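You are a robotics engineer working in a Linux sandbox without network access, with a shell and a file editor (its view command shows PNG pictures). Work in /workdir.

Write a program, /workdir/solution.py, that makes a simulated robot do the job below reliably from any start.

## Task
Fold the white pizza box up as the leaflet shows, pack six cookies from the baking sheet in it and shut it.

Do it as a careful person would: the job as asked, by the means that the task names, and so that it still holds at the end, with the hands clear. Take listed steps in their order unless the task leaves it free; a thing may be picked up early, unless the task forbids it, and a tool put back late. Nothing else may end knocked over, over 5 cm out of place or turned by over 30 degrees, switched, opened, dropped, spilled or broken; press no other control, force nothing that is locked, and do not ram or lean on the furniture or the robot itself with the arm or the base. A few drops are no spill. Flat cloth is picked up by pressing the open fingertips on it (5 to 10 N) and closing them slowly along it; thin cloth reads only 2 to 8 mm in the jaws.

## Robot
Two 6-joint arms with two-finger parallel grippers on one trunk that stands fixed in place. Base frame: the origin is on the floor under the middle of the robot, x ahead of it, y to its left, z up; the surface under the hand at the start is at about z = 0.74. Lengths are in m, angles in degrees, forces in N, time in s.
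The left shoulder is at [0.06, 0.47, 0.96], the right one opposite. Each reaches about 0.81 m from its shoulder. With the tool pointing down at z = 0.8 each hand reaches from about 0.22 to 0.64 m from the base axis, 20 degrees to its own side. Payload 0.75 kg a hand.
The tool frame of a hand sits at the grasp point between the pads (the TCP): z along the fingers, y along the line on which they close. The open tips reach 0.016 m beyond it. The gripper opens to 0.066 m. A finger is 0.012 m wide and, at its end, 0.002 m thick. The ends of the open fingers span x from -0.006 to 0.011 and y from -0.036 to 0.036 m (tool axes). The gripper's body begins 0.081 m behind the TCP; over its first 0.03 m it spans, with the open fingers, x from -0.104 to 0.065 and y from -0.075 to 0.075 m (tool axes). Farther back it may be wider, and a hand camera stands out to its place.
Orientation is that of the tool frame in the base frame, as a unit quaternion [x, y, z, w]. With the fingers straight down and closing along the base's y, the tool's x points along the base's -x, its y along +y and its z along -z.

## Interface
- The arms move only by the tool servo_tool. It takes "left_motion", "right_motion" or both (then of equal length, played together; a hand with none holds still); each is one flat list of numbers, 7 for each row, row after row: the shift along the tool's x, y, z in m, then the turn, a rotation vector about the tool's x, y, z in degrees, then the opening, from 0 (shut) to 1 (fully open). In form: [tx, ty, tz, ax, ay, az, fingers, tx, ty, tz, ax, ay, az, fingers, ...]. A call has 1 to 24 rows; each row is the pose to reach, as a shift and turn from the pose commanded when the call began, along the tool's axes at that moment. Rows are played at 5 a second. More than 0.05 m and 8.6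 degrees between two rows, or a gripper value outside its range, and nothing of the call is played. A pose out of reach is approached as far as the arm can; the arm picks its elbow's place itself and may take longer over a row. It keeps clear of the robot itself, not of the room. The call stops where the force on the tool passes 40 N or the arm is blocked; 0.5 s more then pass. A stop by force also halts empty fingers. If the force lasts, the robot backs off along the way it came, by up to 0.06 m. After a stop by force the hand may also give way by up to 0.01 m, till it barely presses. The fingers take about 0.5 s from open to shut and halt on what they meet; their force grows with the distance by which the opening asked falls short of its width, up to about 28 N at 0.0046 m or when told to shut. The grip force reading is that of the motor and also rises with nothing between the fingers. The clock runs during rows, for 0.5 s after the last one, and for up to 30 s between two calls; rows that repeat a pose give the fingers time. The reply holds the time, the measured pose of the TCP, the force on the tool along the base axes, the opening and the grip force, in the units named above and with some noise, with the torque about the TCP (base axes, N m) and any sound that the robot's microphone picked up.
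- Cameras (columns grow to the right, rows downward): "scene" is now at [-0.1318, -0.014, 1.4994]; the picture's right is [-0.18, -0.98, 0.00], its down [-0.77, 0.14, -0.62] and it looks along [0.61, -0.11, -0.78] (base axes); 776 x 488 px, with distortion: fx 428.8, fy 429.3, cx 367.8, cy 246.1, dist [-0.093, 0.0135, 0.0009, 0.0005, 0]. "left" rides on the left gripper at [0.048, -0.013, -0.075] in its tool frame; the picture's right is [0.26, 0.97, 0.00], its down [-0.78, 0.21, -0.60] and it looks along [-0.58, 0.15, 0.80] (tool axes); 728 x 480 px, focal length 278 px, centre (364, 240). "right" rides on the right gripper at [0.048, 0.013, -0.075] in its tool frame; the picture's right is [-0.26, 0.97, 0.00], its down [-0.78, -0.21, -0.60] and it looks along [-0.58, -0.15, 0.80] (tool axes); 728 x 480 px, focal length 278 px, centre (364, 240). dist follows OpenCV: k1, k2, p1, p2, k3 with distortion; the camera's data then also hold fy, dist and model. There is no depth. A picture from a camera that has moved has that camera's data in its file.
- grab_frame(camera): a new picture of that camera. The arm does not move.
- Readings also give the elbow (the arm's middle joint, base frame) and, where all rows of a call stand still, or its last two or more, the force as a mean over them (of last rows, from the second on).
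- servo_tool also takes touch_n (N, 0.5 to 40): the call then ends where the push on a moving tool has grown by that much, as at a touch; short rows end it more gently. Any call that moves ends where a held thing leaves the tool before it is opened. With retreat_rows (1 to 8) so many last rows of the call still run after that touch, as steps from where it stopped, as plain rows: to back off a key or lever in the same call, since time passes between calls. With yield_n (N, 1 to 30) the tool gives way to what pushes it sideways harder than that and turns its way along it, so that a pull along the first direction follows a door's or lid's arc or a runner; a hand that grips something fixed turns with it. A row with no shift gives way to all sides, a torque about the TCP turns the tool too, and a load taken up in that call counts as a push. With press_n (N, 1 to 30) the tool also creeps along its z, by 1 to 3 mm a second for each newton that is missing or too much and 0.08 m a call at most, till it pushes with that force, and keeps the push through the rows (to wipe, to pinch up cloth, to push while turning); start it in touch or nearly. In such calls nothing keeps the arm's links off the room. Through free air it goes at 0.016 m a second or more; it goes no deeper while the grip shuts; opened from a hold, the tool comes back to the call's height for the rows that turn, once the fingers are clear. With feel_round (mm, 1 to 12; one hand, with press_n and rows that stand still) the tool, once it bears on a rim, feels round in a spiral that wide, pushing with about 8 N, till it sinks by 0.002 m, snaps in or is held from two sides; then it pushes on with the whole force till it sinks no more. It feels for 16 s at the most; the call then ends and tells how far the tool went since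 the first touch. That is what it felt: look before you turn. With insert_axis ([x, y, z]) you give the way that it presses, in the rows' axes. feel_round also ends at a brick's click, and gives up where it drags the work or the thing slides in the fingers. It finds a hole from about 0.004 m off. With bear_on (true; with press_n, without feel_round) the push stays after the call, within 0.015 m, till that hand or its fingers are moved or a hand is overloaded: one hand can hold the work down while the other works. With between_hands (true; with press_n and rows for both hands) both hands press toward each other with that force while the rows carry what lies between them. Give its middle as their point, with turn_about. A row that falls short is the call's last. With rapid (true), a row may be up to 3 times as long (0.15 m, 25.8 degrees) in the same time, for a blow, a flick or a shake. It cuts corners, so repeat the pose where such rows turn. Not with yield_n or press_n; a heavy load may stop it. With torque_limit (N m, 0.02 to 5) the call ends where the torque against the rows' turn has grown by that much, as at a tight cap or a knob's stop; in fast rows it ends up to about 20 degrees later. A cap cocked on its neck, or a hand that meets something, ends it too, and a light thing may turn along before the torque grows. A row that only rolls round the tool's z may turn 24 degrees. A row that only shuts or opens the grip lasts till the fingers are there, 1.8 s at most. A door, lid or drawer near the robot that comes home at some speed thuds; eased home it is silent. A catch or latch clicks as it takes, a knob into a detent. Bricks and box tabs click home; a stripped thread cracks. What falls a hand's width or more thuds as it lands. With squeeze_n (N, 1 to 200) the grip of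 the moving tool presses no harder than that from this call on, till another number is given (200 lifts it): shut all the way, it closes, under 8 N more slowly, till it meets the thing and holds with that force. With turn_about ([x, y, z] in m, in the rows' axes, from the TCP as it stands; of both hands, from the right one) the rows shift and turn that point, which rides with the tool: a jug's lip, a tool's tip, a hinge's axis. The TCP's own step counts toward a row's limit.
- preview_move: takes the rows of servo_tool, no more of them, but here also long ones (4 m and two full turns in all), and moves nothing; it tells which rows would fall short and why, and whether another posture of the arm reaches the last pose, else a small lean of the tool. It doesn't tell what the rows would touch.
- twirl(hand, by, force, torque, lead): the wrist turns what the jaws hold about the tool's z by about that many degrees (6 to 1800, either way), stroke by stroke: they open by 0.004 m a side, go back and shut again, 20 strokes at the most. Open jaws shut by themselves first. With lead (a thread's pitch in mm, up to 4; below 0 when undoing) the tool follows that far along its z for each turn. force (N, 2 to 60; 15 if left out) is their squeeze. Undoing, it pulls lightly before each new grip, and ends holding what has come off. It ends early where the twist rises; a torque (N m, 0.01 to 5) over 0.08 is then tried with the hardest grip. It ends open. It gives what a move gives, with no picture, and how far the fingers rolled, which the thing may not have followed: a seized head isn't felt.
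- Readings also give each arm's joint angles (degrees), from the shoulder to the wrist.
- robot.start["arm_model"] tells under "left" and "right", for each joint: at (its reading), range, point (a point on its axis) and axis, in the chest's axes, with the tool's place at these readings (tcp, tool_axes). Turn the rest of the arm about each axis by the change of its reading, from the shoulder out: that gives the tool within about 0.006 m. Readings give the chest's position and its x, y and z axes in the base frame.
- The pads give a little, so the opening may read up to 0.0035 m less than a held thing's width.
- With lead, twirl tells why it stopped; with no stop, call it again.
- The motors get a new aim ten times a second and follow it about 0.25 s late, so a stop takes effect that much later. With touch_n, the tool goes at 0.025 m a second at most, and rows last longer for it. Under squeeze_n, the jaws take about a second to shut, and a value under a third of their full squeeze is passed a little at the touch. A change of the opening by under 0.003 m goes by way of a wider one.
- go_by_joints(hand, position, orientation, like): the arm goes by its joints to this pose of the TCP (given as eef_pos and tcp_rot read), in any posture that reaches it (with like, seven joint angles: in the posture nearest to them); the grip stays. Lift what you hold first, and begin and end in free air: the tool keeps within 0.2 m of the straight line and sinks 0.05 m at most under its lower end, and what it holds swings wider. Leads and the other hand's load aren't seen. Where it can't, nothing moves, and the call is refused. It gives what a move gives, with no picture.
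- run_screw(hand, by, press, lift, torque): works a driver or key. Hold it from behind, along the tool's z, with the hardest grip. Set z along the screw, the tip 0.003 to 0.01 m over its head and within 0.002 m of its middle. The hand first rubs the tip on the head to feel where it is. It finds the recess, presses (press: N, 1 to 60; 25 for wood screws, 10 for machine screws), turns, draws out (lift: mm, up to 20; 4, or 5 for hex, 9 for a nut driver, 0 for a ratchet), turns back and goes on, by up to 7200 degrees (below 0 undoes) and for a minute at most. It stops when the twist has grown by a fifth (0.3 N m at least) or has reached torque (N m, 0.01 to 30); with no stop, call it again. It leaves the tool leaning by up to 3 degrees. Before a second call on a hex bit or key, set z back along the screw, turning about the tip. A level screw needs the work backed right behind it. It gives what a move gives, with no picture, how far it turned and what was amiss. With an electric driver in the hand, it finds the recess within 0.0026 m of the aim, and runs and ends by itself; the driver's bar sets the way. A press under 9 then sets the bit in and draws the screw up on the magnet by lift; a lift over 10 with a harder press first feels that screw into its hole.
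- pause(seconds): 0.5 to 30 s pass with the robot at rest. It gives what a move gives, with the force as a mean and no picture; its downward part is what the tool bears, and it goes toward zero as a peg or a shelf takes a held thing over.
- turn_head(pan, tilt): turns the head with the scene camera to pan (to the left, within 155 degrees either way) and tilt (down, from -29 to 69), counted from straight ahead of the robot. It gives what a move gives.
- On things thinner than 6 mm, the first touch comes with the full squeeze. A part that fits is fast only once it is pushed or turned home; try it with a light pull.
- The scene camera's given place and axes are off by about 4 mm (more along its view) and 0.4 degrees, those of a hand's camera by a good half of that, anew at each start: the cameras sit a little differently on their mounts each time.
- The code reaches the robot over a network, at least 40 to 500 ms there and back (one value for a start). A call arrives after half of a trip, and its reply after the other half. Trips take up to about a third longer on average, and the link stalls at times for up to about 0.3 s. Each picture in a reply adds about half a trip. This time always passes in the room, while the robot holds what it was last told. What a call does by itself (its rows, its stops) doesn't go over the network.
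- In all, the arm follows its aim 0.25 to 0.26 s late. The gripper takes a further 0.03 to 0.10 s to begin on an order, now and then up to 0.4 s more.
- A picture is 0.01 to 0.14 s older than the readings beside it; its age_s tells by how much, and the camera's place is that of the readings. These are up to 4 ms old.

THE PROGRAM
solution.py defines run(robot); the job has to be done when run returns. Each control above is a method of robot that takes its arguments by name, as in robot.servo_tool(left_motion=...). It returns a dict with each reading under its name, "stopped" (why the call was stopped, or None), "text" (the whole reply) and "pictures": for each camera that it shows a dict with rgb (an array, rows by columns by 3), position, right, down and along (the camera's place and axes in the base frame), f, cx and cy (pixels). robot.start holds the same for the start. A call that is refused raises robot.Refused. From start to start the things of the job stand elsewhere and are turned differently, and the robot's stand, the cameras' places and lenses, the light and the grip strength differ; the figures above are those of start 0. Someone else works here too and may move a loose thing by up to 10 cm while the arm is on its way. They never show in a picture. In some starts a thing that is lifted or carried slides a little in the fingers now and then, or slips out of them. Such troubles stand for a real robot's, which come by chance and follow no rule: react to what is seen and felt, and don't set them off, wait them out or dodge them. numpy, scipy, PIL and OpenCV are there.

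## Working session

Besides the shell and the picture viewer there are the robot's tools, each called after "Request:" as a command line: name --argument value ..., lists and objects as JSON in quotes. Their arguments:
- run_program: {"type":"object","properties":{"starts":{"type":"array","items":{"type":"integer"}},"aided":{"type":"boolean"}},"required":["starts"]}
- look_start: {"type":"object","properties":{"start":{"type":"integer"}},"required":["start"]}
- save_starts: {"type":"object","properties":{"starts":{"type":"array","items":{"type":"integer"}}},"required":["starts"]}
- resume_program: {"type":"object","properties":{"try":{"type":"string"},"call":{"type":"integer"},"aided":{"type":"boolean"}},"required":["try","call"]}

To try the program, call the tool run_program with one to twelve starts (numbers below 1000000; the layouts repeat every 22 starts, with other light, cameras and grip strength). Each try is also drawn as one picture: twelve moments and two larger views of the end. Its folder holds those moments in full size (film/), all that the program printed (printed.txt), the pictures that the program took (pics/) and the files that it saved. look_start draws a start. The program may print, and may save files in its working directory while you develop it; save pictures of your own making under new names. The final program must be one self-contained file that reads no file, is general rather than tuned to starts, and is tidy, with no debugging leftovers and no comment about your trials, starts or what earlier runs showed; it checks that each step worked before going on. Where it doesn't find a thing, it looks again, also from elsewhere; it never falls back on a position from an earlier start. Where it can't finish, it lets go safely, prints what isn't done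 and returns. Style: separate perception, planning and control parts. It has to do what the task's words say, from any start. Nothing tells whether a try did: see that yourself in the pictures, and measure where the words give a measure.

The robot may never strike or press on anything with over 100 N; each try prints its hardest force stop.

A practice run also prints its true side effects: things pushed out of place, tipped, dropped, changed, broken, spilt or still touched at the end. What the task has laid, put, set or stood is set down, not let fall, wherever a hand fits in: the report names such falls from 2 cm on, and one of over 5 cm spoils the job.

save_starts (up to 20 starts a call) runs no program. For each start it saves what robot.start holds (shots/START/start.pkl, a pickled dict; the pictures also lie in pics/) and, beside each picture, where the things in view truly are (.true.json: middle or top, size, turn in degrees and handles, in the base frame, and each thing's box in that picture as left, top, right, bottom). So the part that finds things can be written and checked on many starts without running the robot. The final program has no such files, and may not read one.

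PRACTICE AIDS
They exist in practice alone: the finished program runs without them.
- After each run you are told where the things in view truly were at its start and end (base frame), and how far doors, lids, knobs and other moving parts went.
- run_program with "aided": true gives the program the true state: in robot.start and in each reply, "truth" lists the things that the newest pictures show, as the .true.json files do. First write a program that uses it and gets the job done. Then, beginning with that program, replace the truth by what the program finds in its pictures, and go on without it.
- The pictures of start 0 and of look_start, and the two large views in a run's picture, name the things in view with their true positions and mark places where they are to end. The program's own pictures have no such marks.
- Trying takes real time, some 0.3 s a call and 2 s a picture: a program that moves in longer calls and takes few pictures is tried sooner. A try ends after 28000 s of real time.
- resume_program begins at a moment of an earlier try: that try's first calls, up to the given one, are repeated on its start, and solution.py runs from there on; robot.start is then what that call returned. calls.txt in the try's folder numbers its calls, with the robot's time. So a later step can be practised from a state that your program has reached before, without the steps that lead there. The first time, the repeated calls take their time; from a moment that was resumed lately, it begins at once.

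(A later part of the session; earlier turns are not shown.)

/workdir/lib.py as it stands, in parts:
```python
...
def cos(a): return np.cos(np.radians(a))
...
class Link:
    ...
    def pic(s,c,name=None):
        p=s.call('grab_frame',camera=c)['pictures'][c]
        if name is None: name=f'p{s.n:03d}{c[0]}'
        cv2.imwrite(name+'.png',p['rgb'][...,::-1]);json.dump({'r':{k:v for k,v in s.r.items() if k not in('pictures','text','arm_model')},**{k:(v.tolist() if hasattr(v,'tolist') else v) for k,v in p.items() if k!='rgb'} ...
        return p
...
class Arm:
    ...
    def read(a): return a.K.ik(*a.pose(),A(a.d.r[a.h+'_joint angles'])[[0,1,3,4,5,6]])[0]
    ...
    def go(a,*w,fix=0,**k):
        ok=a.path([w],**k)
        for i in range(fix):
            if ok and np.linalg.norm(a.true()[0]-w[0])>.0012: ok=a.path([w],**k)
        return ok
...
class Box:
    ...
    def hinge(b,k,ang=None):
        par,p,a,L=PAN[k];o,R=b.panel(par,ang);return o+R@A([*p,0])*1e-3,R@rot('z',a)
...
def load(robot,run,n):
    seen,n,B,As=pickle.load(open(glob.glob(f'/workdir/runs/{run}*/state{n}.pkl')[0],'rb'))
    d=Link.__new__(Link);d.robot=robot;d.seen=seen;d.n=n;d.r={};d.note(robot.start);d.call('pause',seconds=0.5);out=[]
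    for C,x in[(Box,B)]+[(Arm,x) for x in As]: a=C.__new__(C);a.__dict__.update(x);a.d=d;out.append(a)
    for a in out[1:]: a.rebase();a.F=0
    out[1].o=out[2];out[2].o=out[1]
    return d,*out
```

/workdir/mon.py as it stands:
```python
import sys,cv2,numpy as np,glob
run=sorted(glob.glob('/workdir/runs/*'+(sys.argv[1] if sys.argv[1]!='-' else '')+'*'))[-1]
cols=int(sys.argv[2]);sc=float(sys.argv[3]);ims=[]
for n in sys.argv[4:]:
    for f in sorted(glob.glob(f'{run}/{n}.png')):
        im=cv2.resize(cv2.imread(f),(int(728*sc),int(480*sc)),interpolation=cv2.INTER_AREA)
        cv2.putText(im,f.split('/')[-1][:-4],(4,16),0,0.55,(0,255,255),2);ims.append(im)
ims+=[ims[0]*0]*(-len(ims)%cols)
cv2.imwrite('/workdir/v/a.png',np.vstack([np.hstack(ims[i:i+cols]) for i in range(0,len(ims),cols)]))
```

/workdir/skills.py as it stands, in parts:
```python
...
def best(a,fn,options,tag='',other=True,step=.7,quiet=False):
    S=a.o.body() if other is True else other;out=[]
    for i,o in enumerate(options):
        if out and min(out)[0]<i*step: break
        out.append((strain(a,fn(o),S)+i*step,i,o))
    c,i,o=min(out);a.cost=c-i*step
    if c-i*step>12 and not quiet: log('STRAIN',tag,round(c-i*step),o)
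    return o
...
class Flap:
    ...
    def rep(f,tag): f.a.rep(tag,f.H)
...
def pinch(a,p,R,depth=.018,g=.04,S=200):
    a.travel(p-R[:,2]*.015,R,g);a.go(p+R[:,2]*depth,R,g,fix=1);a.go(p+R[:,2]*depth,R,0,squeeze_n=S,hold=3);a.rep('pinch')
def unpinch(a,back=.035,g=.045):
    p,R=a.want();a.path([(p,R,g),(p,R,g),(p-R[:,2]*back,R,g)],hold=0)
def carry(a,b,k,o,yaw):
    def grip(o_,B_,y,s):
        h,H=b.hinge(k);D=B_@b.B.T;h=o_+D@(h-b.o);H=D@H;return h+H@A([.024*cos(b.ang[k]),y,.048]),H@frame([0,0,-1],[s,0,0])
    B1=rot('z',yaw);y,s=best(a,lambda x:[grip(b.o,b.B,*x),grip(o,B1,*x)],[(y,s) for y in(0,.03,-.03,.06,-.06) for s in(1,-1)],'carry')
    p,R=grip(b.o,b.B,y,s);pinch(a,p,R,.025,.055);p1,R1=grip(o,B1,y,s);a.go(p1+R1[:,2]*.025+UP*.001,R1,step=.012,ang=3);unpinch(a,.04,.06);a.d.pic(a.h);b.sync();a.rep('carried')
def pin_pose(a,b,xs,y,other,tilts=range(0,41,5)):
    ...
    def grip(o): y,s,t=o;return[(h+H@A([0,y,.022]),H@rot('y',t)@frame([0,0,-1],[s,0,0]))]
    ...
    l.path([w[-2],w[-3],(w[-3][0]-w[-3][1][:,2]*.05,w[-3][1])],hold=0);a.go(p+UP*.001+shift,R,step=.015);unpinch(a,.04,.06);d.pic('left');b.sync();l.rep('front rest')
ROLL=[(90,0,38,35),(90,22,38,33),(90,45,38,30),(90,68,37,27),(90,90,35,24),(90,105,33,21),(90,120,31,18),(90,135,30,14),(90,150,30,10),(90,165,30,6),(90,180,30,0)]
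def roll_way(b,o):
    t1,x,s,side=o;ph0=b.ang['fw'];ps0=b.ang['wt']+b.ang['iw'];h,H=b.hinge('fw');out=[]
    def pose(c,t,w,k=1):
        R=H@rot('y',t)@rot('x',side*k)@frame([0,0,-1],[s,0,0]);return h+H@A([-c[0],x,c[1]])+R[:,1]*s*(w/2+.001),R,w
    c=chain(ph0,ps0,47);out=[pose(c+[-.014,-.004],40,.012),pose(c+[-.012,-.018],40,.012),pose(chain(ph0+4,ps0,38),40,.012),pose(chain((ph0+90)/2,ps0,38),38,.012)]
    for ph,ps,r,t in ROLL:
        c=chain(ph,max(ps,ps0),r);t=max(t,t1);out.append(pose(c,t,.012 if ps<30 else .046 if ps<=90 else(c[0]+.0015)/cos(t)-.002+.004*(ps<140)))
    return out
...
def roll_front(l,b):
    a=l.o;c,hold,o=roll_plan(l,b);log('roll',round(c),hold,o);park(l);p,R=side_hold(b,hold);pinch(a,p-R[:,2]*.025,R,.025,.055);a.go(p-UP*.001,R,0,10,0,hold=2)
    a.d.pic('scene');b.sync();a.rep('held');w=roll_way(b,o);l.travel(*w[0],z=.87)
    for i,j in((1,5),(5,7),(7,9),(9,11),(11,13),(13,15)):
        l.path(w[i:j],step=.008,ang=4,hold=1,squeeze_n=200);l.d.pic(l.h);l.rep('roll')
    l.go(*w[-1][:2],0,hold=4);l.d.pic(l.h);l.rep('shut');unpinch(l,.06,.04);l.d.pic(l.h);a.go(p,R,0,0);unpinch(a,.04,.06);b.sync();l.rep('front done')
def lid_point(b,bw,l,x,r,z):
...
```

View /workdir/v/a.png

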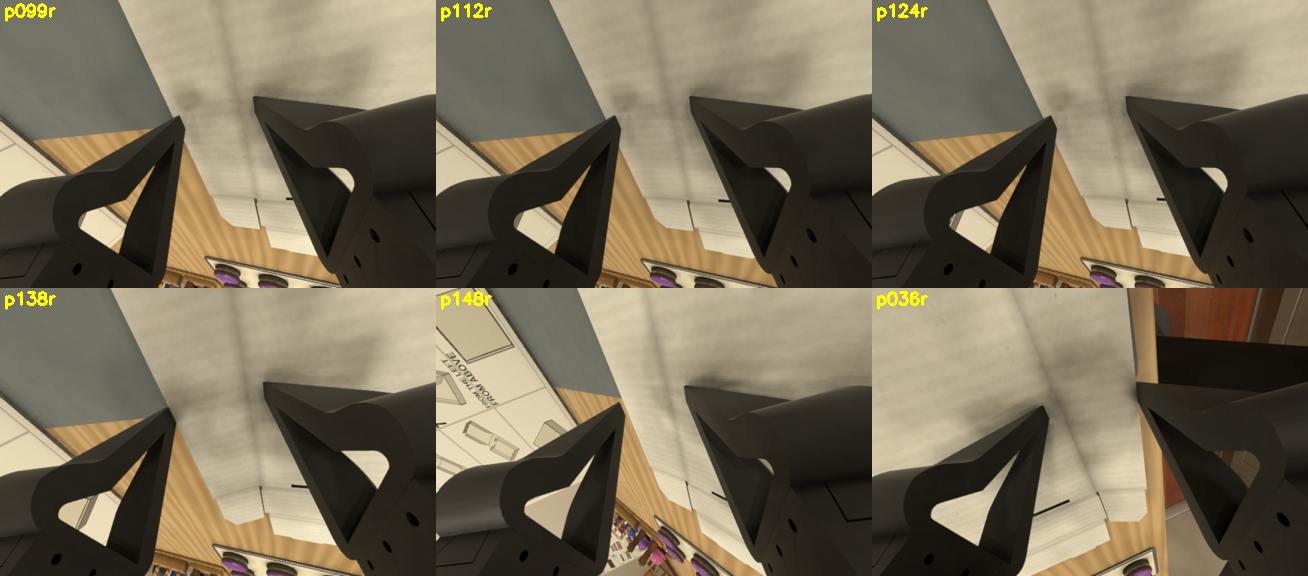

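Request:
run_program --starts '[6,0,19]' --aided true

```text
start 6: the program ran to its end; ended at 479 s after 245 calls; force stops 0; side effects: none; picture: runs/051_start6/film.png
truly, at the start (base frame, m): white pizza box middle [0.374, -0.221, 0.741], turned 175.0 degrees; cookie middle [0.397, 0.12, 0.753], turned -47.0 degrees; white pizza box inside top [0.374, -0.223, 0.743], turned 175.0 degrees; cookie middle [0.32, 0.142, 0.753], turned -97.0 degrees; cookie middle [0.343, 0.221, 0.753], turned 3.0 degrees; cookie middle [0.297, 0.064, 0.753], turned 163.0 degrees; cookie middle [0.373, 0.041, 0.753], turned -147.0 degrees; cookie middle [0.42, 0.198, 0.753], turned 53.0 degrees; baking sheet middle [0.358, 0.131, 0.742], turned -17.0 degrees; stand pillar middle [0.516, 0.252, 0.789], turned -90.0 degrees; stand pillar middle [0.568, 0.252, 0.789], turned -90.0 degrees; pink ice cream ball middle [0.526, 0.34, 0.771], turned -20.0 degrees; wafer roll middle [0.616, 0.252, 0.783], turned -90.0 degrees; white pizza box inner wall middle [0.391, -0.042, 0.741], turned to 0.0 degrees (shut 90.0, open 0.0); white pizza box wall top middle [0.388, -0.068, 0.741], turned to -0.0 degrees (shut 90.0, open 0.0); white pizza box right front ear middle [0.266, -0.083, 0.741], turned to -0.0 degrees (shut 90.0, open 0.0)
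truly, at the end (base frame, m): white pizza box middle [0.383, -0.142, 0.741], turned 177.0 degrees; cookie middle [0.397, 0.12, 0.753], turned -47.0 degrees; white pizza box inside top [0.383, -0.144, 0.743], turned 177.0 degrees; cookie middle [0.32, 0.142, 0.753], turned -97.0 degrees; cookie middle [0.343, 0.221, 0.753], turned 3.0 degrees; cookie middle [0.297, 0.064, 0.753], turned 163.0 degrees; cookie middle [0.373, 0.041, 0.753], turned -147.0 degrees; cookie middle [0.42, 0.198, 0.753], turned 53.0 degrees; white pizza box lid middle [0.373, -0.389, 0.742], turned to -0.1 degrees (shut 90.0, open 0.0); white pizza box back wall middle [0.378, -0.268, 0.742], turned to 0.0 degrees (shut 90.0, open 0.0); white pizza box left back ear middle [0.453, -0.247, 0.77], turned to 83.1 degrees (shut 90.0, open 0.0); white pizza box right back ear middle [0.305, -0.238, 0.77], turned to 89.1 degrees (shut 90.0, open 0.0); white pizza box left lid wing middle [0.483, -0.397, 0.742], turned to 0.4 degrees (shut 90.0, open 0.0); white pizza box right lid wing middle [0.262, -0.387, 0.742], turned to 0.3 degrees (shut 90.0, open 0.0); white pizza box lid flap middle [0.367, -0.504, 0.742], turned to 0.0 degrees (shut 90.0, open 0.0); white pizza box left side middle [0.484, -0.147, 0.765], turned to 80.4 degrees (shut 90.0, open 0.0)
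truly, parts that move: white pizza box inner wall turns from 90 (shut) to 0 (open) degrees: 0 at the start, 0 to 122.4 on the way, 68.7 at the end; white pizza box wall top turns from 90 (shut) to 0 (open) degrees: -0 at the start, -0.7 to 57.8 on the way, 28.6 at the end; white pizza box right front ear turns from 90 (shut) to 0 (open) degrees: -0 at the start, -0.4 to 154.3 on the way, 89.8 at the end; white pizza box front wall turns from 90 (shut) to 0 (open) degrees: -0 at the start, -0.8 to 90.6 on the way, 51.7 at the end; white pizza box right side turns from 90 (shut) to 0 (open) degrees: 0 at the start, 0 to 134.5 on the way, 80.4 at the end; white pizza box left side turns from 90 (shut) to 0 (open) degrees: 0 at the start, 0 to 134.6 on the way, 80.4 at the end; white pizza box left front ear turns from 90 (shut) to 0 (open) degrees: -0 at the start, -0.6 to 159.2 on the way, 87.5 at the end; white pizza box back wall turns from 90 (shut) to 0 (open) degrees: -0 at the start, -1 to 2 on the way, 0 at the end

start 0: the program ran to its end; ended at 483 s after 251 calls; force stops 3, the hardest at 40 N; side effects: none; picture: runs/051_start0/film.png
truly, at the start (base frame, m): white pizza box middle [0.443, -0.223, 0.741], turned -161.0 degrees; cookie middle [0.407, 0.16, 0.753], turned -161.0 degrees; white pizza box inside top [0.443, -0.225, 0.743], turned -161.0 degrees; cookie middle [0.338, 0.068, 0.753], turned 149.0 degrees; cookie middle [0.489, 0.172, 0.753], turned -61.0 degrees; cookie middle [0.501, 0.093, 0.753], turned -11.0 degrees; cookie middle [0.419, 0.081, 0.753], turned -111.0 degrees; cookie middle [0.326, 0.148, 0.753], turned 99.0 degrees; white pizza box right front ear middle [0.288, -0.142, 0.741], turned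 to -0.0 degrees (shut 90.0, open 0.0); white pizza box front wall middle [0.402, -0.104, 0.741], turned to -0.0 degrees (shut 90.0, open 0.0); white pizza box wall top middle [0.393, -0.078, 0.741], turned to -0.0 degrees (shut 90.0, open 0.0); white pizza box inner wall middle [0.385, -0.053, 0.741], turned to 0.0 degrees (shut 90.0, open 0.0); white pizza box right side middle [0.329, -0.262, 0.741], turned to 0.0 degrees (shut 90.0, open 0.0); baking sheet middle [0.413, 0.12, 0.742], turned -81.0 degrees; white pizza box left front ear middle [0.516, -0.064, 0.741], turned to -0.0 degrees (shut 90.0, open 0.0); white pizza box left side middle [0.557, -0.184, 0.741], turned to 0.0 degrees (shut 90.0, open 0.0)
truly, at the end (base frame, m): white pizza box middle [0.378, -0.125, 0.742], turned 178.0 degrees; cookie middle [0.407, 0.16, 0.753], turned -161.0 degrees; white pizza box inside top [0.378, -0.127, 0.743], turned 178.0 degrees; cookie middle [0.338, 0.068, 0.753], turned 149.0 degrees; cookie middle [0.489, 0.172, 0.753], turned -61.0 degrees; cookie middle [0.501, 0.093, 0.753], turned -11.0 degrees; cookie middle [0.419, 0.081, 0.753], turned -111.0 degrees; cookie middle [0.326, 0.148, 0.753], turned 99.0 degrees; white pizza box lid middle [0.369, -0.371, 0.741], turned to 0.0 degrees (shut 90.0, open 0.0); white pizza box back wall middle [0.373, -0.251, 0.742], turned to -0.0 degrees (shut 90.0, open 0.0); white pizza box left back ear middle [0.448, -0.229, 0.77], turned to 84.5 degrees (shut 90.0, open 0.0); white pizza box right back ear middle [0.301, -0.22, 0.77], turned to 89.8 degrees (shut 90.0, open 0.0); white pizza box left lid wing middle [0.48, -0.379, 0.742], turned to 0.4 degrees (shut 90.0, open 0.0); white pizza box right lid wing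 middle [0.258, -0.37, 0.742], turned to 0.1 degrees (shut 90.0, open 0.0); white pizza box lid flap middle [0.364, -0.487, 0.742], turned to 0.0 degrees (shut 90.0, open 0.0); white pizza box left side middle [0.479, -0.129, 0.765], turned to 80.2 degrees (shut 90.0, open 0.0)
truly, parts that move: white pizza box right front ear turns from 90 (shut) to 0 (open) degrees: -0 at the start, -0.5 to 157.8 on the way, 93.5 at the end; white pizza box front wall turns from 90 (shut) to 0 (open) degrees: -0 at the start, -0.4 to 91.5 on the way, 51.8 at the end; white pizza box wall top turns from 90 (shut) to 0 (open) degrees: -0 at the start, -0.5 to 87.7 on the way, 46.7 at the end; white pizza box inner wall turns from 90 (shut) to 0 (open) degrees: 0 at the start, 0 to 30.1 on the way, 12.6 at the end; white pizza box right side turns from 90 (shut) to 0 (open) degrees: 0 at the start, 0 to 134.3 on the way, 80.2 at the end; white pizza box left front ear turns from 90 (shut) to 0 (open) degrees: -0 at the start, -0.3 to 161.7 on the way, 86.9 at the end; white pizza box left side turns from 90 (shut) to 0 (open) degrees: 0 at the start, 0 to 134.4 on the way, 80.2 at the end; white pizza box back wall turns from 90 (shut) to 0 (open) degrees: -0 at the start, -0.7 to 3.1 on the way, -0 at the end

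start 19: the program ran to its end; ended at 551 s after 235 calls; force stops 0; side effects: cookie box left side is still touched; picture: runs/051_start19/film.png
truly, at the start (base frame, m): white pizza box middle [0.448, -0.24, 0.741], turned -175.0 degrees; cookie middle [0.585, 0.194, 0.753], turned -17.0 degrees; white pizza box inside top [0.448, -0.242, 0.743], turned -175.0 degrees; cookie middle [0.51, 0.162, 0.753], turned 83.0 degrees; cookie middle [0.434, 0.13, 0.753], turned -177.0 degrees; cookie middle [0.541, 0.088, 0.753], turned 33.0 degrees; cookie middle [0.466, 0.056, 0.753], turned 133.0 degrees; cookie middle [0.616, 0.12, 0.753], turned -67.0 degrees; white pizza box front wall middle [0.437, -0.115, 0.741], turned to -0.0 degrees (shut 90.0, open 0.0); white pizza box right front ear middle [0.316, -0.124, 0.741], turned to -0.0 degrees (shut 90.0, open 0.0); white pizza box wall top middle [0.434, -0.088, 0.741], turned to -0.0 degrees (shut 90.0, open 0.0); white pizza box inner wall middle [0.432, -0.061, 0.741], turned to 0.0 degrees (shut 90.0, open 0.0); white pizza box right side middle [0.328, -0.251, 0.741], turned to 0.0 degrees (shut 90.0, open 0.0); white pizza box left front ear middle [0.556, -0.103, 0.741], turned to -0.0 degrees (shut 90.0, open 0.0); baking sheet middle [0.525, 0.125, 0.742], turned 113.0 degrees; white pizza box left side middle [0.568, -0.229, 0.741], turned to 0.0 degrees (shut 90.0, open 0.0)
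truly, at the end (base frame, m): white pizza box middle [0.306, -0.242, 0.742], turned -176.0 degrees; cookie middle [0.585, 0.194, 0.753], turned -17.0 degrees; white pizza box inside top [0.306, -0.244, 0.743], turned -176.0 degrees; cookie middle [0.51, 0.162, 0.753], turned 83.0 degrees; cookie middle [0.541, 0.088, 0.753], turned 33.0 degrees; cookie middle [0.616, 0.12, 0.753], turned -67.0 degrees; white pizza box left back ear middle [0.382, -0.338, 0.764], turned to 83.4 degrees (shut 90.0, open 0.0); white pizza box left side middle [0.402, -0.236, 0.766], turned to 92.0 degrees (shut 90.0, open 0.0); white pizza box front wall middle [0.298, -0.116, 0.742], turned to 0.2 degrees (shut 90.0, open 0.0); white pizza box left front ear middle [0.366, -0.136, 0.765], turned to 82.9 degrees (shut 90.0, open 0.0); white pizza box wall top middle [0.296, -0.089, 0.742], turned to -0.3 degrees (shut 90.0, open 0.0); white pizza box inner wall middle [0.294, -0.062, 0.742], turned to 0.7 degrees (shut 90.0, open 0.0); white pizza box back wall middle [0.314, -0.367, 0.742], turned to 0.1 degrees (shut 90.0, open 0.0); white pizza box right side middle [0.201, -0.249, 0.764], turned to 68.5 degrees (shut 90.0, open 0.0); white pizza box left lid wing middle [0.433, -0.484, 0.742], turned to 0.4 degrees (shut 90.0, open 0.0); white pizza box lid middle [0.322, -0.488, 0.742], turned to -0.1 degrees (shut 90.0, open 0.0)
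truly, parts that move: white pizza box front wall turns from 90 (shut) to 0 (open) degrees: -0 at the start, -0.5 to 0.7 on the way, 0.2 at the end; white pizza box right front ear turns from 90 (shut) to 0 (open) degrees: -0 at the start, -0.8 to -0 on the way, -0.7 at the end; white pizza box wall top turns from 90 (shut) to 0 (open) degrees: -0 at the start, -0.5 to 0.5 on the way, -0.3 at the end; white pizza box inner wall turns from 90 (shut) to 0 (open) degrees: 0 at the start, 0 to 0.8 on the way, 0.7 at the end; white pizza box right side turns from 90 (shut) to 0 (open) degrees: 0 at the start, 0 to 134.4 on the way, 68.5 at the end; white pizza box left front ear turns from 90 (shut) to 0 (open) degrees: -0 at the start, -0.7 to 163.8 on the way, 82.9 at the end; white pizza box left side turns from 90 (shut) to 0 (open) degrees: 0 at the start, 0 to 134.8 on the way, 92 at the end; white pizza box back wall turns from 90 (shut) to 0 (open) degrees: -0 at the start, -0.6 to 0.2 on the way, 0.1 at the end
```

```bash
cd /workdir; for s in 6 0 19; do ./lg 051_start$s | sed -n '/front rest/,$p' | cut -c1-200; done
```

```text
214 front rest l F [4 -6 -2] w 65.6 0 box[380 -140] 178 rbe=89 rs=80 rfe=90 fw=44 lfe=91
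roll 3 ('rs', 0.055, -1, 25) (0, 0.045, 1, 0)
223 held r F [1 1 17] w 2.0 33 box[383 -140] 178 rbe=89 rs=92 rfe=90 lbe=83 fw=44 ls=79
226 roll l F [-4 5 0] w 12.2 0 box[383 -140] 178 iw=3 rbe=89 rs=92 wt=3 rfe=90 fw=85 lfe=91
228 roll l F [-2 5 5] w 46.0 0 box[383 -141] 178 iw=14 rbe=89 wt=25 rs=92 rfe=90 fw=91 lfe=94
230 roll l F [-2 2 6] w 46.6 2 box[383 -141] 178 wt=43 iw=45 rfe=90 rbe=89 fw=90 rs=92 lfe=96
232 roll l F [-2 3 5] w 39.9 2 box[383 -140] 178 rfe=90 iw=90 rbe=89 wt=40 fw=88 rs=92 lfe=89
234 roll l F [-4 7 10] w 24.4 8 box[383 -141] 178 rfe=90 iw=109 wt=40 fw=89 rs=92 lfe=90 lbe=83
236 roll l F [-8 10 9] w 10.1 12 box[383 -141] 178 rfe=90 iw=122 fw=91 wt=54 rs=92 lfe=90 lbe=83
238 shut l F [-5 3 9] w 8.0 28 box[384 -142] 177 rfe=90 iw=121 fw=91 wt=58 rs=92 lfe=90 lbe=83
242 front done l F [2 -4 -3] w 40.3 0 box[383 -142] 177 iw=69 wt=29 rfe=90 fw=52 rs=80 lfe=88 lbe=83
245 #tray r F [-3 -1 -1] w 0.0 25 box[383 -142] 177 lbe=83 rbe=89 ls=80
saved 245
220 front rest l F [3 -4 -1] w 65.6 0 box[373 -123] 179 rbe=90 rs=80 rfe=89 fw=43 lfe=89
roll 3 ('rs', 0.03, 1, 20) (0, 0.02, 1, 0)
229 held r F [0 3 12] w 1.8 28 box[374 -124] 179 rs=92 rbe=90 rfe=89 fw=42 lbe=84 ls=79
232 roll l F [-5 6 1] w 11.5 0 box[374 -124] 179 rs=92 iw=3 wt=4 rbe=90 fw=86 rfe=90 lfe=89
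234 roll l F [-3 5 4] w 46.0 0 box[374 -124] 179 rs=92 iw=14 wt=25 fw=91 rbe=90 rfe=101 lfe=94
236 roll l F [-8 14 20] w 46.5 1 box[374 -124] 179 iw=27 rs=92 wt=42 fw=92 rfe=116 rbe=90 lfe=98
STOP row 6 left the force on the tool passed i
238 roll l F [2 -2 5] w 40.5 3 box[376 -128] 177 iw=29 wt=42 rs=92 fw=91 rfe=112 lfe=97 ls=80
240 roll l F [-5 9 19] w 24.4 4 box[377 -129] 177 wt=54 iw=26 rs=92 fw=91 rfe=106 lfe=98 ls=83
STOP row 7 left the force on the tool passed i
242 roll l F [2 -3 6] w 8.3 0 box[377 -129] 177 wt=59 rs=92 iw=22 fw=91 rfe=106 lfe=98 ls=84
244 shut l F [-2 4 12] w 0.1 22 box[377 -130] 177 wt=88 iw=24 rs=92 fw=82 rfe=97 lfe=93 ls=91
248 front done l F [-0 1 -2] w 40.2 0 box[378 -125] 178 iw=13 rs=80 wt=47 fw=52 rfe=94 lfe=87 ls=80
251 #tray r F [0 0 -3] w 0.2 22 box[378 -125] 178 lbe=84 rbe=90 ls=80
saved 251
218 front rest l F [3 -5 -3] w 65.8 0 box[307 -242] -176 rs=68 lfe=83 ls=80
roll 128 ('ls', 0.055, 1, 25) (0, 0, 1, 0)
227 held r F [-2 -0 17] w 2.1 30 box[306 -242] -176 lbe=83 ls=92 lfe=83 rs=68
231 roll l F [-4 8 1] w 11.9 0 box[306 -242] -176 lbe=83 ls=92 lfe=83
233 roll l F [-4 8 1] w 45.7 0 box[306 -242] -176 lbe=83 ls=92 lfe=83
235 roll l F [-4 10 1] w 45.7 0 box[306 -242] -176 lbe=83 ls=92 lfe=83
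front
lib.Unreachable: left 0.069 [66.1 68.5 17.1 8.4 71.1 68.2] [0.300 -0.155 0.769]
```

```bash
cd /workdir; python3 mon.py 051_start0 3 0.7 p234l p236l p238l p240l p242l p244l; cp v/a.png v/b.png; python3 mon.py 051_start6 3 0.7 p228l p230l p232l p234l p236l p238l; python3 - <<'E'
import cv2,numpy as np,json
cv2.imwrite('/workdir/v/a.png',np.vstack([cv2.imread('/workdir/v/b.png'),cv2.imread('/workdir/v/a.png')]))
for f in('234','236','238','240','242','244'):
    r=json.load(open(f'/workdir/runs/051_start0/p{f}l.json'))['r'];print(f,r['right_force'],r['left_force'],r['left_moment'])
E
grep 'roll l' runs/051_start0/log.txt | cut -c1-80;  ./lg 051_start19 | tail -32 | head -24| cut -c1-170
```

```text
234 [0.7, 1.6, 14.5] [-3.1, 5.3, 4.2] [-0.22, -0.08, 0.03]
236 [0.5, 0.9, 15.1] [-7.6, 14.2, 20.4] [0.37, 0.25, 0.05]
238 [-0.3, -1.4, 0.5] [1.5, -1.8, 5.1] [0.11, 0.12, -0.1]
240 [1.3, -0.9, 3.1] [-5.4, 9.4, 18.6] [0.06, 0.17, 0.01]
242 [-0.7, -1.8, 3.5] [1.8, -2.8, 6.5] [0.09, 0.13, -0.08]
244 [-0.1, -0.1, 1.8] [-1.9, 3.5, 11.9] [-0.11, 0.07, 0.02]
232 roll l e [1.9 3.1 -2.4] [0.4 0.3 0.4] F [-5 6 1] w 11.5 0 box[374 -124 741] 
234 roll l e [2.8 -2.6 7.2] [-0.7 -0.2 0.3] F [-3 5 4] w 46.0 0 box[374 -124 741
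236 roll l e [2.8 -3.9 16.1] [-1.3 -0.5 0.4] F [-8 14 20] w 46.5 1 box[374 -124 
238 roll l e [6.2 -9.2 28.5] [-5.1 -0.9 0.1] F [2 -2 5] w 40.5 3 box[376 -128 74
240 roll l e [7.2 -9.2 32.1] [-3.0 -1.7 0.7] F [-5 9 19] w 24.4 4 box[377 -129 7
242 roll l e [7.5 -13.4 34.5] [-8.4 -1.2 -0.1] F [2 -3 6] w 8.3 0 box[377 -129 7
SHORT right hand out of reach, approached as far as the arm can: row 1 (row 1: the arm would meet the robot's body; short by 0.022 m and 0.0 degrees)
SHORT right hand out of reach, approached as far as the arm can: row 1 (row 1: the arm would meet the robot's body; short by 0.022 m and 0.0 degrees)
SHORT right hand out of reach, approached as far as the arm can: row 1 (row 1: the arm would meet the robot's body; short by 0.01 m and 5.0 degrees)
165 ear rbe 1 r F [-0 1 2] w 0.0 10 box[319 -245] -178
170 ear rest r F [-1 -0 -4] w 25.0 0 box[319 -245] -178 rs=79
179 ear lfe -1 r F [-2 -1 7] w 2.3 12 box[320 -246] -177 lfe=164 ls=88 lbe=83 rs=79
183 ear rest r F [-1 -0 -3] w 25.3 0 box[320 -247] -177 lfe=83 ls=80 rs=79 lbe=83
STRAIN rfe 90 -1
SHORT right hand out of reach, approached as far as the arm can: row 1 (row 1: the arm would meet the robot's body; short by 0.012 m and 0.0 degrees)
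SHORT right hand out of reach, approached as far as the arm can: row 1 (row 1: the arm would meet the robot's body; short by 0.024 m and 0.0 degrees)
189 ear rfe -1 r F [2 3 -2] w 0.0 0 box[320 -247] -177 rs=79 lfe=83 ls=80
193 ear rest r F [-0 -1 -3] w 25.5 0 box[320 -247] -177 rs=79 lfe=83 ls=80
STRAIN carry 20 (0.03, 1)
SHORT right hand out of reach, approached as far as the arm can: row 1 (row 1: the arm would meet the robot's body; short by 0.02 m and 0.0 degrees)
SHORT right hand out of reach, approached as far as the arm can: row 1 (row 1: the arm would meet the robot's body; short by 0.02 m and 0.0 degrees)
199 carried r F [-0 -1 -3] w 59.8 0 box[320 -247] -177 rs=79 lbe=83 ls=80 lfe=83
#front
STRAIN hold 64 (0.06, 1, 3)
SHORT right hand out of reach, approached as far as the arm can: row 1 (row 1: the arm would meet the robot's body; short by 0.02 m and 0.0 degrees)
SHORT right hand out of reach, approached as far as the arm can: row 1 (row 1: the arm would meet the robot's body; short by 0.019 m and 0.0 degrees)
206 lifted r F [-0 0 3] w 0.0 24 box[320 -247] -177 rs=79 lbe=83 ls=80
209 slipped (96, 44, 0.02, 1) l F [-1 5 2] w 65.8 0 box[320 -247] -177 rs=79 lfe=83
212 half l F [-2 5 1] w 65.8 0 box[320 -247] -177 t1 rs=76 lfe=83
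214 raised l F [-3 8 0] w 65.8 0 box[320 -247] -177 t1 rs=75 lfe=83
```

View /workdir/v/a.png

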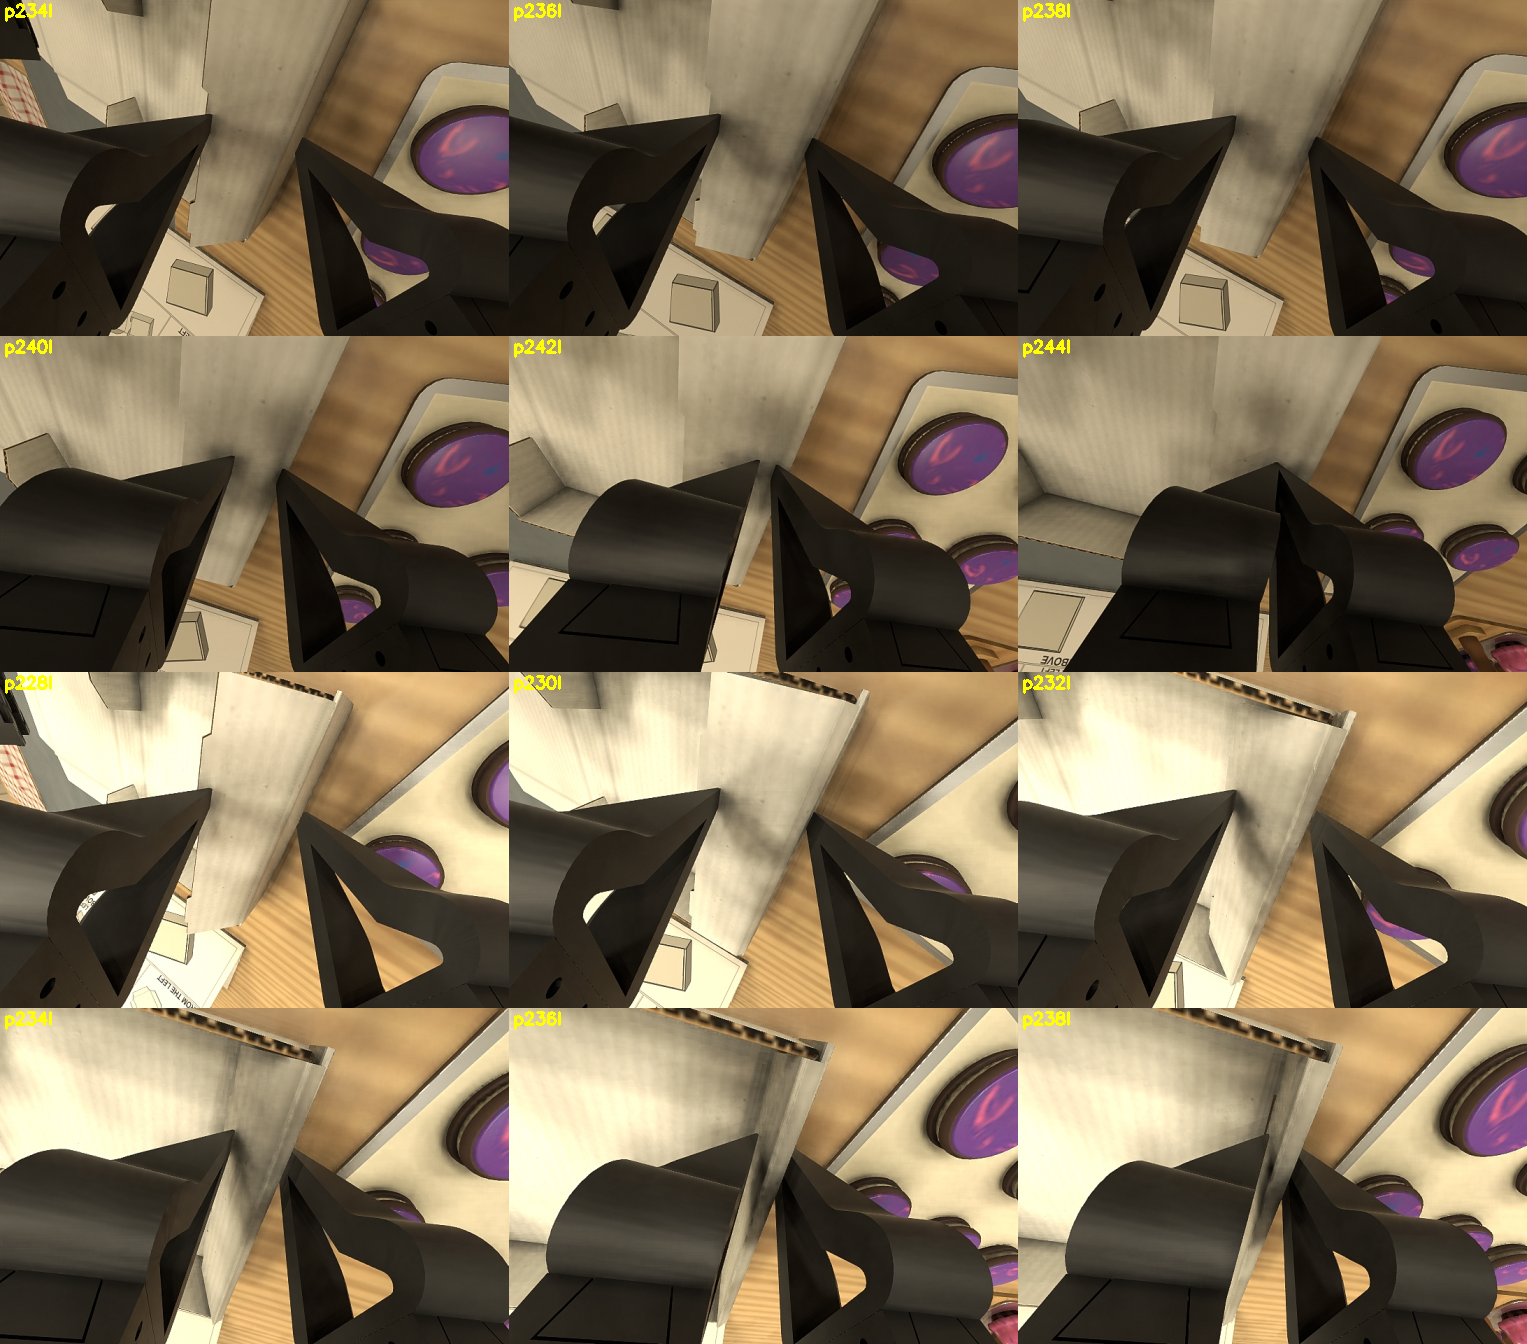

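```bash
cd /workdir; python3 - <<'E'
s=open('skills.py').read()
s=s.replace("ROLL=[(90,0,38,35),(90,22,38,33),(90,45,38,30),(90,68,37,27),(90,90,35,24),(90,105,33,21),(90,120,31,18),(90,135,30,14),(90,150,30,10),(90,165,30,6),(90,180,30,0)]",
"ROLL=[(90,0,36,35),(90,22,35,33),(90,45,33,30),(90,68,32,27),(90,90,32,24),(90,105,31,21),(90,120,30,18),(90,135,29,14),(90,150,28,10),(90,165,27,6),(90,180,26,0)]")
s=s.replace(".012 if ps<30 else .046 if ps<=90 else(c[0]+.0015)/cos(t)-.002+.004*(ps<140)))",".03 if ps<10 else .06 if ps<=90 else(c[0]+.0015)/cos(t)-.002+np.interp(ps,[105,150,165],[.016,.005,0])))")
s=s.replace("l.go(*w[-1][:2],0,hold=4);l.d.pic(l.h);l.rep('shut');unpinch(l,.06,.04)","""l.go(*w[-1][:2],0,hold=3,squeeze_n=16);l.d.pic(l.h);l.rep('shut')
    for dz in(.004,.008,.012): l.go(w[-1][0]-UP*dz,w[-1][1],0,hold=2,step=.003);l.d.pic(l.h);l.rep('down')
    unpinch(l,.06,.04)""")
open('skills.py','w').write(s)
E
cp main_dev.py solution.py; python3 dry.py 6 0 7| grep -v '^touch\|^calib\|^  ';  ./lg 051_start19 | sed -n '/pin l/,$p' | head -8| cut -c1-170
```

```text
== 6
#front
roll 3 ('rs', 0.055, -1, 25) (0, 0.02, 1, 0)
== 0
#front
roll 3 ('rs', 0.03, 1, 20) (0, 0.02, 1, 0)
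== 7
#front
roll 3 ('rs', 0.03, 1, 20) (0, 0.02, 1, 0)
149 pin l F [-2 2 20] w 0.0 23 box[318 -245] -178
156 ear lbe 1 r F [-6 -4 8] w 2.4 11 box[318 -245] -178 lbe=163 ls=86
160 ear rest r F [-0 -1 -4] w 25.2 0 box[319 -245] -178 lbe=83 ls=80
STRAIN rbe 70 1
SHORT right hand out of reach, approached as far as the arm can: row 17 (row 17: the arm would meet the robot's body; short by 0.013 m and 0.0 degrees)
SHORT right hand out of reach, approached as far as the arm can: row 1 (row 1: the arm would meet the robot's body; short by 0.022 m and 0.0 degrees)
SHORT right hand out of reach, approached as far as the arm can: row 1 (row 1: the arm would meet the robot's body; short by 0.022 m and 0.0 degrees)
SHORT right hand out of reach, approached as far as the arm can: row 1 (row 1: the arm would meet the robot's body; short by 0.01 m and 5.0 degrees)
```

```bash
cd /workdir; python3 - <<'E'
s=open('skills.py').read()
s=s.replace("""    def grip(o_,B_,y,s):
        h,H=b.hinge(k);""","""    def grip(o_,B_,k,y,s):
        h,H=b.hinge(k);""")
s=s.replace("y,s=best(a,lambda x:[grip(b.o,b.B,*x),grip(o,B1,*x)],[(y,s) for y in(0,.03,-.03,.06,-.06) for s in(1,-1)],'carry')","g=best(a,lambda x:[grip(b.o,b.B,*x),grip(o,B1,*x)],[(k,y,s) for y in(0,.03,-.03,.06,-.06) for k in('ls','rs') if b.ang[k]>65 for s in(1,-1)],'carry')")
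s=s.replace("p,R=grip(b.o,b.B,y,s);pinch(a,p,R,.025,.055);p1,R1=grip(o,B1,y,s)","p,R=grip(b.o,b.B,*g);pinch(a,p,R,.025,.055);p1,R1=grip(o,B1,*g)")
open('skills.py','w').write(s)
E
python3 dry.py 6 0 19| grep -v '^touch\|^calib\|^  '
```

```text
== 6
#front
roll 3 ('rs', 0.055, -1, 25) (0, 0.02, 1, 0)
== 0
#front
roll 3 ('rs', 0.03, 1, 20) (0, 0.02, 1, 0)
== 19
#front
roll 3 ('rs', 0.03, 1, 20) (0, 0.02, 1, 0)
```

Request:
run_program --starts '[6,0,19]' --aided true

```text
start 6: the program ran to its end; ended at 492 s after 257 calls; force stops 0; side effects: none; picture: runs/052_start6/film.png
truly, at the start (base frame, m): white pizza box middle [0.374, -0.221, 0.741], turned 175.0 degrees; cookie middle [0.397, 0.12, 0.753], turned -47.0 degrees; white pizza box inside top [0.374, -0.223, 0.743], turned 175.0 degrees; cookie middle [0.32, 0.142, 0.753], turned -97.0 degrees; cookie middle [0.343, 0.221, 0.753], turned 3.0 degrees; cookie middle [0.297, 0.064, 0.753], turned 163.0 degrees; cookie middle [0.373, 0.041, 0.753], turned -147.0 degrees; cookie middle [0.42, 0.198, 0.753], turned 53.0 degrees; baking sheet middle [0.358, 0.131, 0.742], turned -17.0 degrees; stand pillar middle [0.516, 0.252, 0.789], turned -90.0 degrees; stand pillar middle [0.568, 0.252, 0.789], turned -90.0 degrees; pink ice cream ball middle [0.526, 0.34, 0.771], turned -20.0 degrees; wafer roll middle [0.616, 0.252, 0.783], turned -90.0 degrees; white pizza box inner wall middle [0.391, -0.042, 0.741], turned to 0.0 degrees (shut 90.0, open 0.0); white pizza box wall top middle [0.388, -0.068, 0.741], turned to -0.0 degrees (shut 90.0, open 0.0); white pizza box right front ear middle [0.266, -0.083, 0.741], turned to -0.0 degrees (shut 90.0, open 0.0)
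truly, at the end (base frame, m): white pizza box middle [0.393, -0.144, 0.742], turned 179.0 degrees; cookie middle [0.397, 0.12, 0.753], turned -47.0 degrees; white pizza box inside top [0.393, -0.146, 0.743], turned 179.0 degrees; cookie middle [0.32, 0.142, 0.753], turned -97.0 degrees; cookie middle [0.343, 0.221, 0.753], turned 3.0 degrees; cookie middle [0.297, 0.064, 0.753], turned 163.0 degrees; cookie middle [0.373, 0.041, 0.753], turned -147.0 degrees; cookie middle [0.42, 0.198, 0.753], turned 53.0 degrees; white pizza box lid middle [0.39, -0.391, 0.741], turned to 0.0 degrees (shut 90.0, open 0.0); white pizza box back wall middle [0.391, -0.27, 0.741], turned to -0.0 degrees (shut 90.0, open 0.0); white pizza box left back ear middle [0.466, -0.247, 0.769], turned to 83.3 degrees (shut 90.0, open 0.0); white pizza box right back ear middle [0.318, -0.241, 0.77], turned to 90.7 degrees (shut 90.0, open 0.0); white pizza box left lid wing middle [0.5, -0.396, 0.742], turned to 0.3 degrees (shut 90.0, open 0.0); white pizza box right lid wing middle [0.279, -0.392, 0.742], turned to 0.3 degrees (shut 90.0, open 0.0); white pizza box lid flap middle [0.388, -0.507, 0.742], turned to 0.0 degrees (shut 90.0, open 0.0); white pizza box left side middle [0.494, -0.146, 0.765], turned to 81.0 degrees (shut 90.0, open 0.0)
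truly, parts that move: white pizza box inner wall turns from 90 (shut) to 0 (open) degrees: 0 at the start, 0 to 110.5 on the way, 62.8 at the end; white pizza box wall top turns from 90 (shut) to 0 (open) degrees: -0 at the start, -0.7 to 84.5 on the way, 44.9 at the end; white pizza box right front ear turns from 90 (shut) to 0 (open) degrees: -0 at the start, -0.7 to 159.4 on the way, 89.6 at the end; white pizza box front wall turns from 90 (shut) to 0 (open) degrees: -0 at the start, -0.8 to 90.6 on the way, 51.4 at the end; white pizza box right side turns from 90 (shut) to 0 (open) degrees: 0 at the start, 0 to 134.8 on the way, 80.5 at the end; white pizza box left side turns from 90 (shut) to 0 (open) degrees: 0 at the start, 0 to 135.6 on the way, 81 at the end; white pizza box left front ear turns from 90 (shut) to 0 (open) degrees: -0 at the start, -1.7 to 158.9 on the way, 87.7 at the end; white pizza box back wall turns from 90 (shut) to 0 (open) degrees: -0 at the start, -0.6 to 0.8 on the way, -0 at the end

start 0: the program ran to its end; ended at 488 s after 258 calls; force stops 0; side effects: none; picture: runs/052_start0/film.png
truly, at the start (base frame, m): white pizza box middle [0.443, -0.223, 0.741], turned -161.0 degrees; cookie middle [0.407, 0.16, 0.753], turned -161.0 degrees; white pizza box inside top [0.443, -0.225, 0.743], turned -161.0 degrees; cookie middle [0.338, 0.068, 0.753], turned 149.0 degrees; cookie middle [0.489, 0.172, 0.753], turned -61.0 degrees; cookie middle [0.501, 0.093, 0.753], turned -11.0 degrees; cookie middle [0.419, 0.081, 0.753], turned -111.0 degrees; cookie middle [0.326, 0.148, 0.753], turned 99.0 degrees; white pizza box right front ear middle [0.288, -0.142, 0.741], turned to -0.0 degrees (shut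 90.0, open 0.0); white pizza box front wall middle [0.402, -0.104, 0.741], turned to -0.0 degrees (shut 90.0, open 0.0); white pizza box wall top middle [0.393, -0.078, 0.741], turned to -0.0 degrees (shut 90.0, open 0.0); white pizza box inner wall middle [0.385, -0.053, 0.741], turned to 0.0 degrees (shut 90.0, open 0.0); white pizza box right side middle [0.329, -0.262, 0.741], turned to 0.0 degrees (shut 90.0, open 0.0); baking sheet middle [0.413, 0.12, 0.742], turned -81.0 degrees; white pizza box left front ear middle [0.516, -0.064, 0.741], turned to -0.0 degrees (shut 90.0, open 0.0); white pizza box left side middle [0.557, -0.184, 0.741], turned to 0.0 degrees (shut 90.0, open 0.0)
truly, at the end (base frame, m): white pizza box middle [0.382, -0.125, 0.742], turned 179.0 degrees; cookie middle [0.407, 0.16, 0.753], turned -161.0 degrees; white pizza box inside top [0.382, -0.127, 0.743], turned 179.0 degrees; cookie middle [0.338, 0.068, 0.753], turned 149.0 degrees; cookie middle [0.489, 0.172, 0.753], turned -61.0 degrees; cookie middle [0.501, 0.093, 0.753], turned -11.0 degrees; cookie middle [0.419, 0.081, 0.753], turned -111.0 degrees; cookie middle [0.326, 0.148, 0.753], turned 99.0 degrees; white pizza box lid middle [0.378, -0.371, 0.741], turned to 0.0 degrees (shut 90.0, open 0.0); white pizza box back wall middle [0.38, -0.251, 0.741], turned to -0.0 degrees (shut 90.0, open 0.0); white pizza box left back ear middle [0.454, -0.227, 0.77], turned to 85.1 degrees (shut 90.0, open 0.0); white pizza box right back ear middle [0.307, -0.221, 0.77], turned to 91.8 degrees (shut 90.0, open 0.0); white pizza box left lid wing middle [0.489, -0.376, 0.742], turned to 0.3 degrees (shut 90.0, open 0.0); white pizza box right lid wing middle [0.267, -0.373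, 0.742], turned to 0.1 degrees (shut 90.0, open 0.0); white pizza box lid flap middle [0.376, -0.487, 0.742], turned to 0.0 degrees (shut 90.0, open 0.0); white pizza box left side middle [0.483, -0.127, 0.765], turned to 80.4 degrees (shut 90.0, open 0.0)
truly, parts that move: white pizza box right front ear turns from 90 (shut) to 0 (open) degrees: -0 at the start, -0.9 to 157.8 on the way, 89.6 at the end; white pizza box front wall turns from 90 (shut) to 0 (open) degrees: -0 at the start, -0.7 to 90.6 on the way, 51.5 at the end; white pizza box wall top turns from 90 (shut) to 0 (open) degrees: -0 at the start, -0.4 to 80.4 on the way, 42.8 at the end; white pizza box inner wall turns from 90 (shut) to 0 (open) degrees: 0 at the start, 0 to 110.8 on the way, 63.9 at the end; white pizza box right side turns from 90 (shut) to 0 (open) degrees: 0 at the start, 0 to 134.8 on the way, 80.6 at the end; white pizza box left front ear turns from 90 (shut) to 0 (open) degrees: -0 at the start, -1.1 to 159.3 on the way, 87.7 at the end; white pizza box left side turns from 90 (shut) to 0 (open) degrees: 0 at the start, 0 to 134.7 on the way, 80.4 at the end; white pizza box back wall turns from 90 (shut) to 0 (open) degrees: -0 at the start, -0.8 to 2.5 on the way, -0 at the end

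start 19: the program ran to its end; ended at 606 s after 272 calls; force stops 1, the hardest at 43 N; side effects: none; picture: runs/052_start19/film.png
truly, at the start (base frame, m): white pizza box middle [0.448, -0.24, 0.741], turned -175.0 degrees; cookie middle [0.585, 0.194, 0.753], turned -17.0 degrees; white pizza box inside top [0.448, -0.242, 0.743], turned -175.0 degrees; cookie middle [0.51, 0.162, 0.753], turned 83.0 degrees; cookie middle [0.434, 0.13, 0.753], turned -177.0 degrees; cookie middle [0.541, 0.088, 0.753], turned 33.0 degrees; cookie middle [0.466, 0.056, 0.753], turned 133.0 degrees; cookie middle [0.616, 0.12, 0.753], turned -67.0 degrees; white pizza box front wall middle [0.437, -0.115, 0.741], turned to -0.0 degrees (shut 90.0, open 0.0); white pizza box right front ear middle [0.316, -0.124, 0.741], turned to -0.0 degrees (shut 90.0, open 0.0); white pizza box wall top middle [0.434, -0.088, 0.741], turned to -0.0 degrees (shut 90.0, open 0.0); white pizza box inner wall middle [0.432, -0.061, 0.741], turned to 0.0 degrees (shut 90.0, open 0.0); white pizza box right side middle [0.328, -0.251, 0.741], turned to 0.0 degrees (shut 90.0, open 0.0); white pizza box left front ear middle [0.556, -0.103, 0.741], turned to -0.0 degrees (shut 90.0, open 0.0); baking sheet middle [0.525, 0.125, 0.742], turned 113.0 degrees; white pizza box left side middle [0.568, -0.229, 0.741], turned to 0.0 degrees (shut 90.0, open 0.0)
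truly, at the end (base frame, m): white pizza box middle [0.377, -0.122, 0.741], turned 180.0 degrees; cookie middle [0.585, 0.194, 0.753], turned -17.0 degrees; white pizza box inside top [0.377, -0.124, 0.743], turned 180.0 degrees; cookie middle [0.51, 0.162, 0.753], turned 83.0 degrees; cookie middle [0.434, 0.13, 0.753], turned -177.0 degrees; cookie middle [0.541, 0.088, 0.753], turned 33.0 degrees; cookie middle [0.466, 0.056, 0.753], turned 133.0 degrees; cookie middle [0.616, 0.12, 0.753], turned -67.0 degrees; white pizza box lid middle [0.375, -0.369, 0.742], turned to -0.1 degrees (shut 90.0, open 0.0); white pizza box back wall middle [0.376, -0.248, 0.742], turned to 0.1 degrees (shut 90.0, open 0.0); white pizza box left back ear middle [0.451, -0.225, 0.77], turned to 82.4 degrees (shut 90.0, open 0.0); white pizza box right back ear middle [0.303, -0.223, 0.769], turned to 84.1 degrees (shut 90.0, open 0.0); white pizza box left lid wing middle [0.486, -0.373, 0.742], turned to 0.1 degrees (shut 90.0, open 0.0); white pizza box right lid wing middle [0.265, -0.371, 0.742], turned to 0.1 degrees (shut 90.0, open 0.0); white pizza box lid flap middle [0.375, -0.485, 0.742], turned to 0.0 degrees (shut 90.0, open 0.0); white pizza box left side middle [0.478, -0.123, 0.765], turned to 80.2 degrees (shut 90.0, open 0.0)
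truly, parts that move: white pizza box front wall turns from 90 (shut) to 0 (open) degrees: -0 at the start, -0.4 to 90.6 on the way, 51.6 at the end; white pizza box right front ear turns from 90 (shut) to 0 (open) degrees: -0 at the start, -1.2 to 160.8 on the way, 89.7 at the end; white pizza box wall top turns from 90 (shut) to 0 (open) degrees: -0 at the start, -0.1 to 82.7 on the way, 45.4 at the end; white pizza box inner wall turns from 90 (shut) to 0 (open) degrees: 0 at the start, 0 to 95.7 on the way, 55.7 at the end; white pizza box right side turns from 90 (shut) to 0 (open) degrees: 0 at the start, 0 to 135.1 on the way, 80.7 at the end; white pizza box left front ear turns from 90 (shut) to 0 (open) degrees: -0 at the start, -0.2 to 157.5 on the way, 85.6 at the end; white pizza box left side turns from 90 (shut) to 0 (open) degrees: 0 at the start, 0 to 134.3 on the way, 80.2 at the end; white pizza box back wall turns from 90 (shut) to 0 (open) degrees: -0 at the start, -0.6 to 0.6 on the way, 0.1 at the end
```

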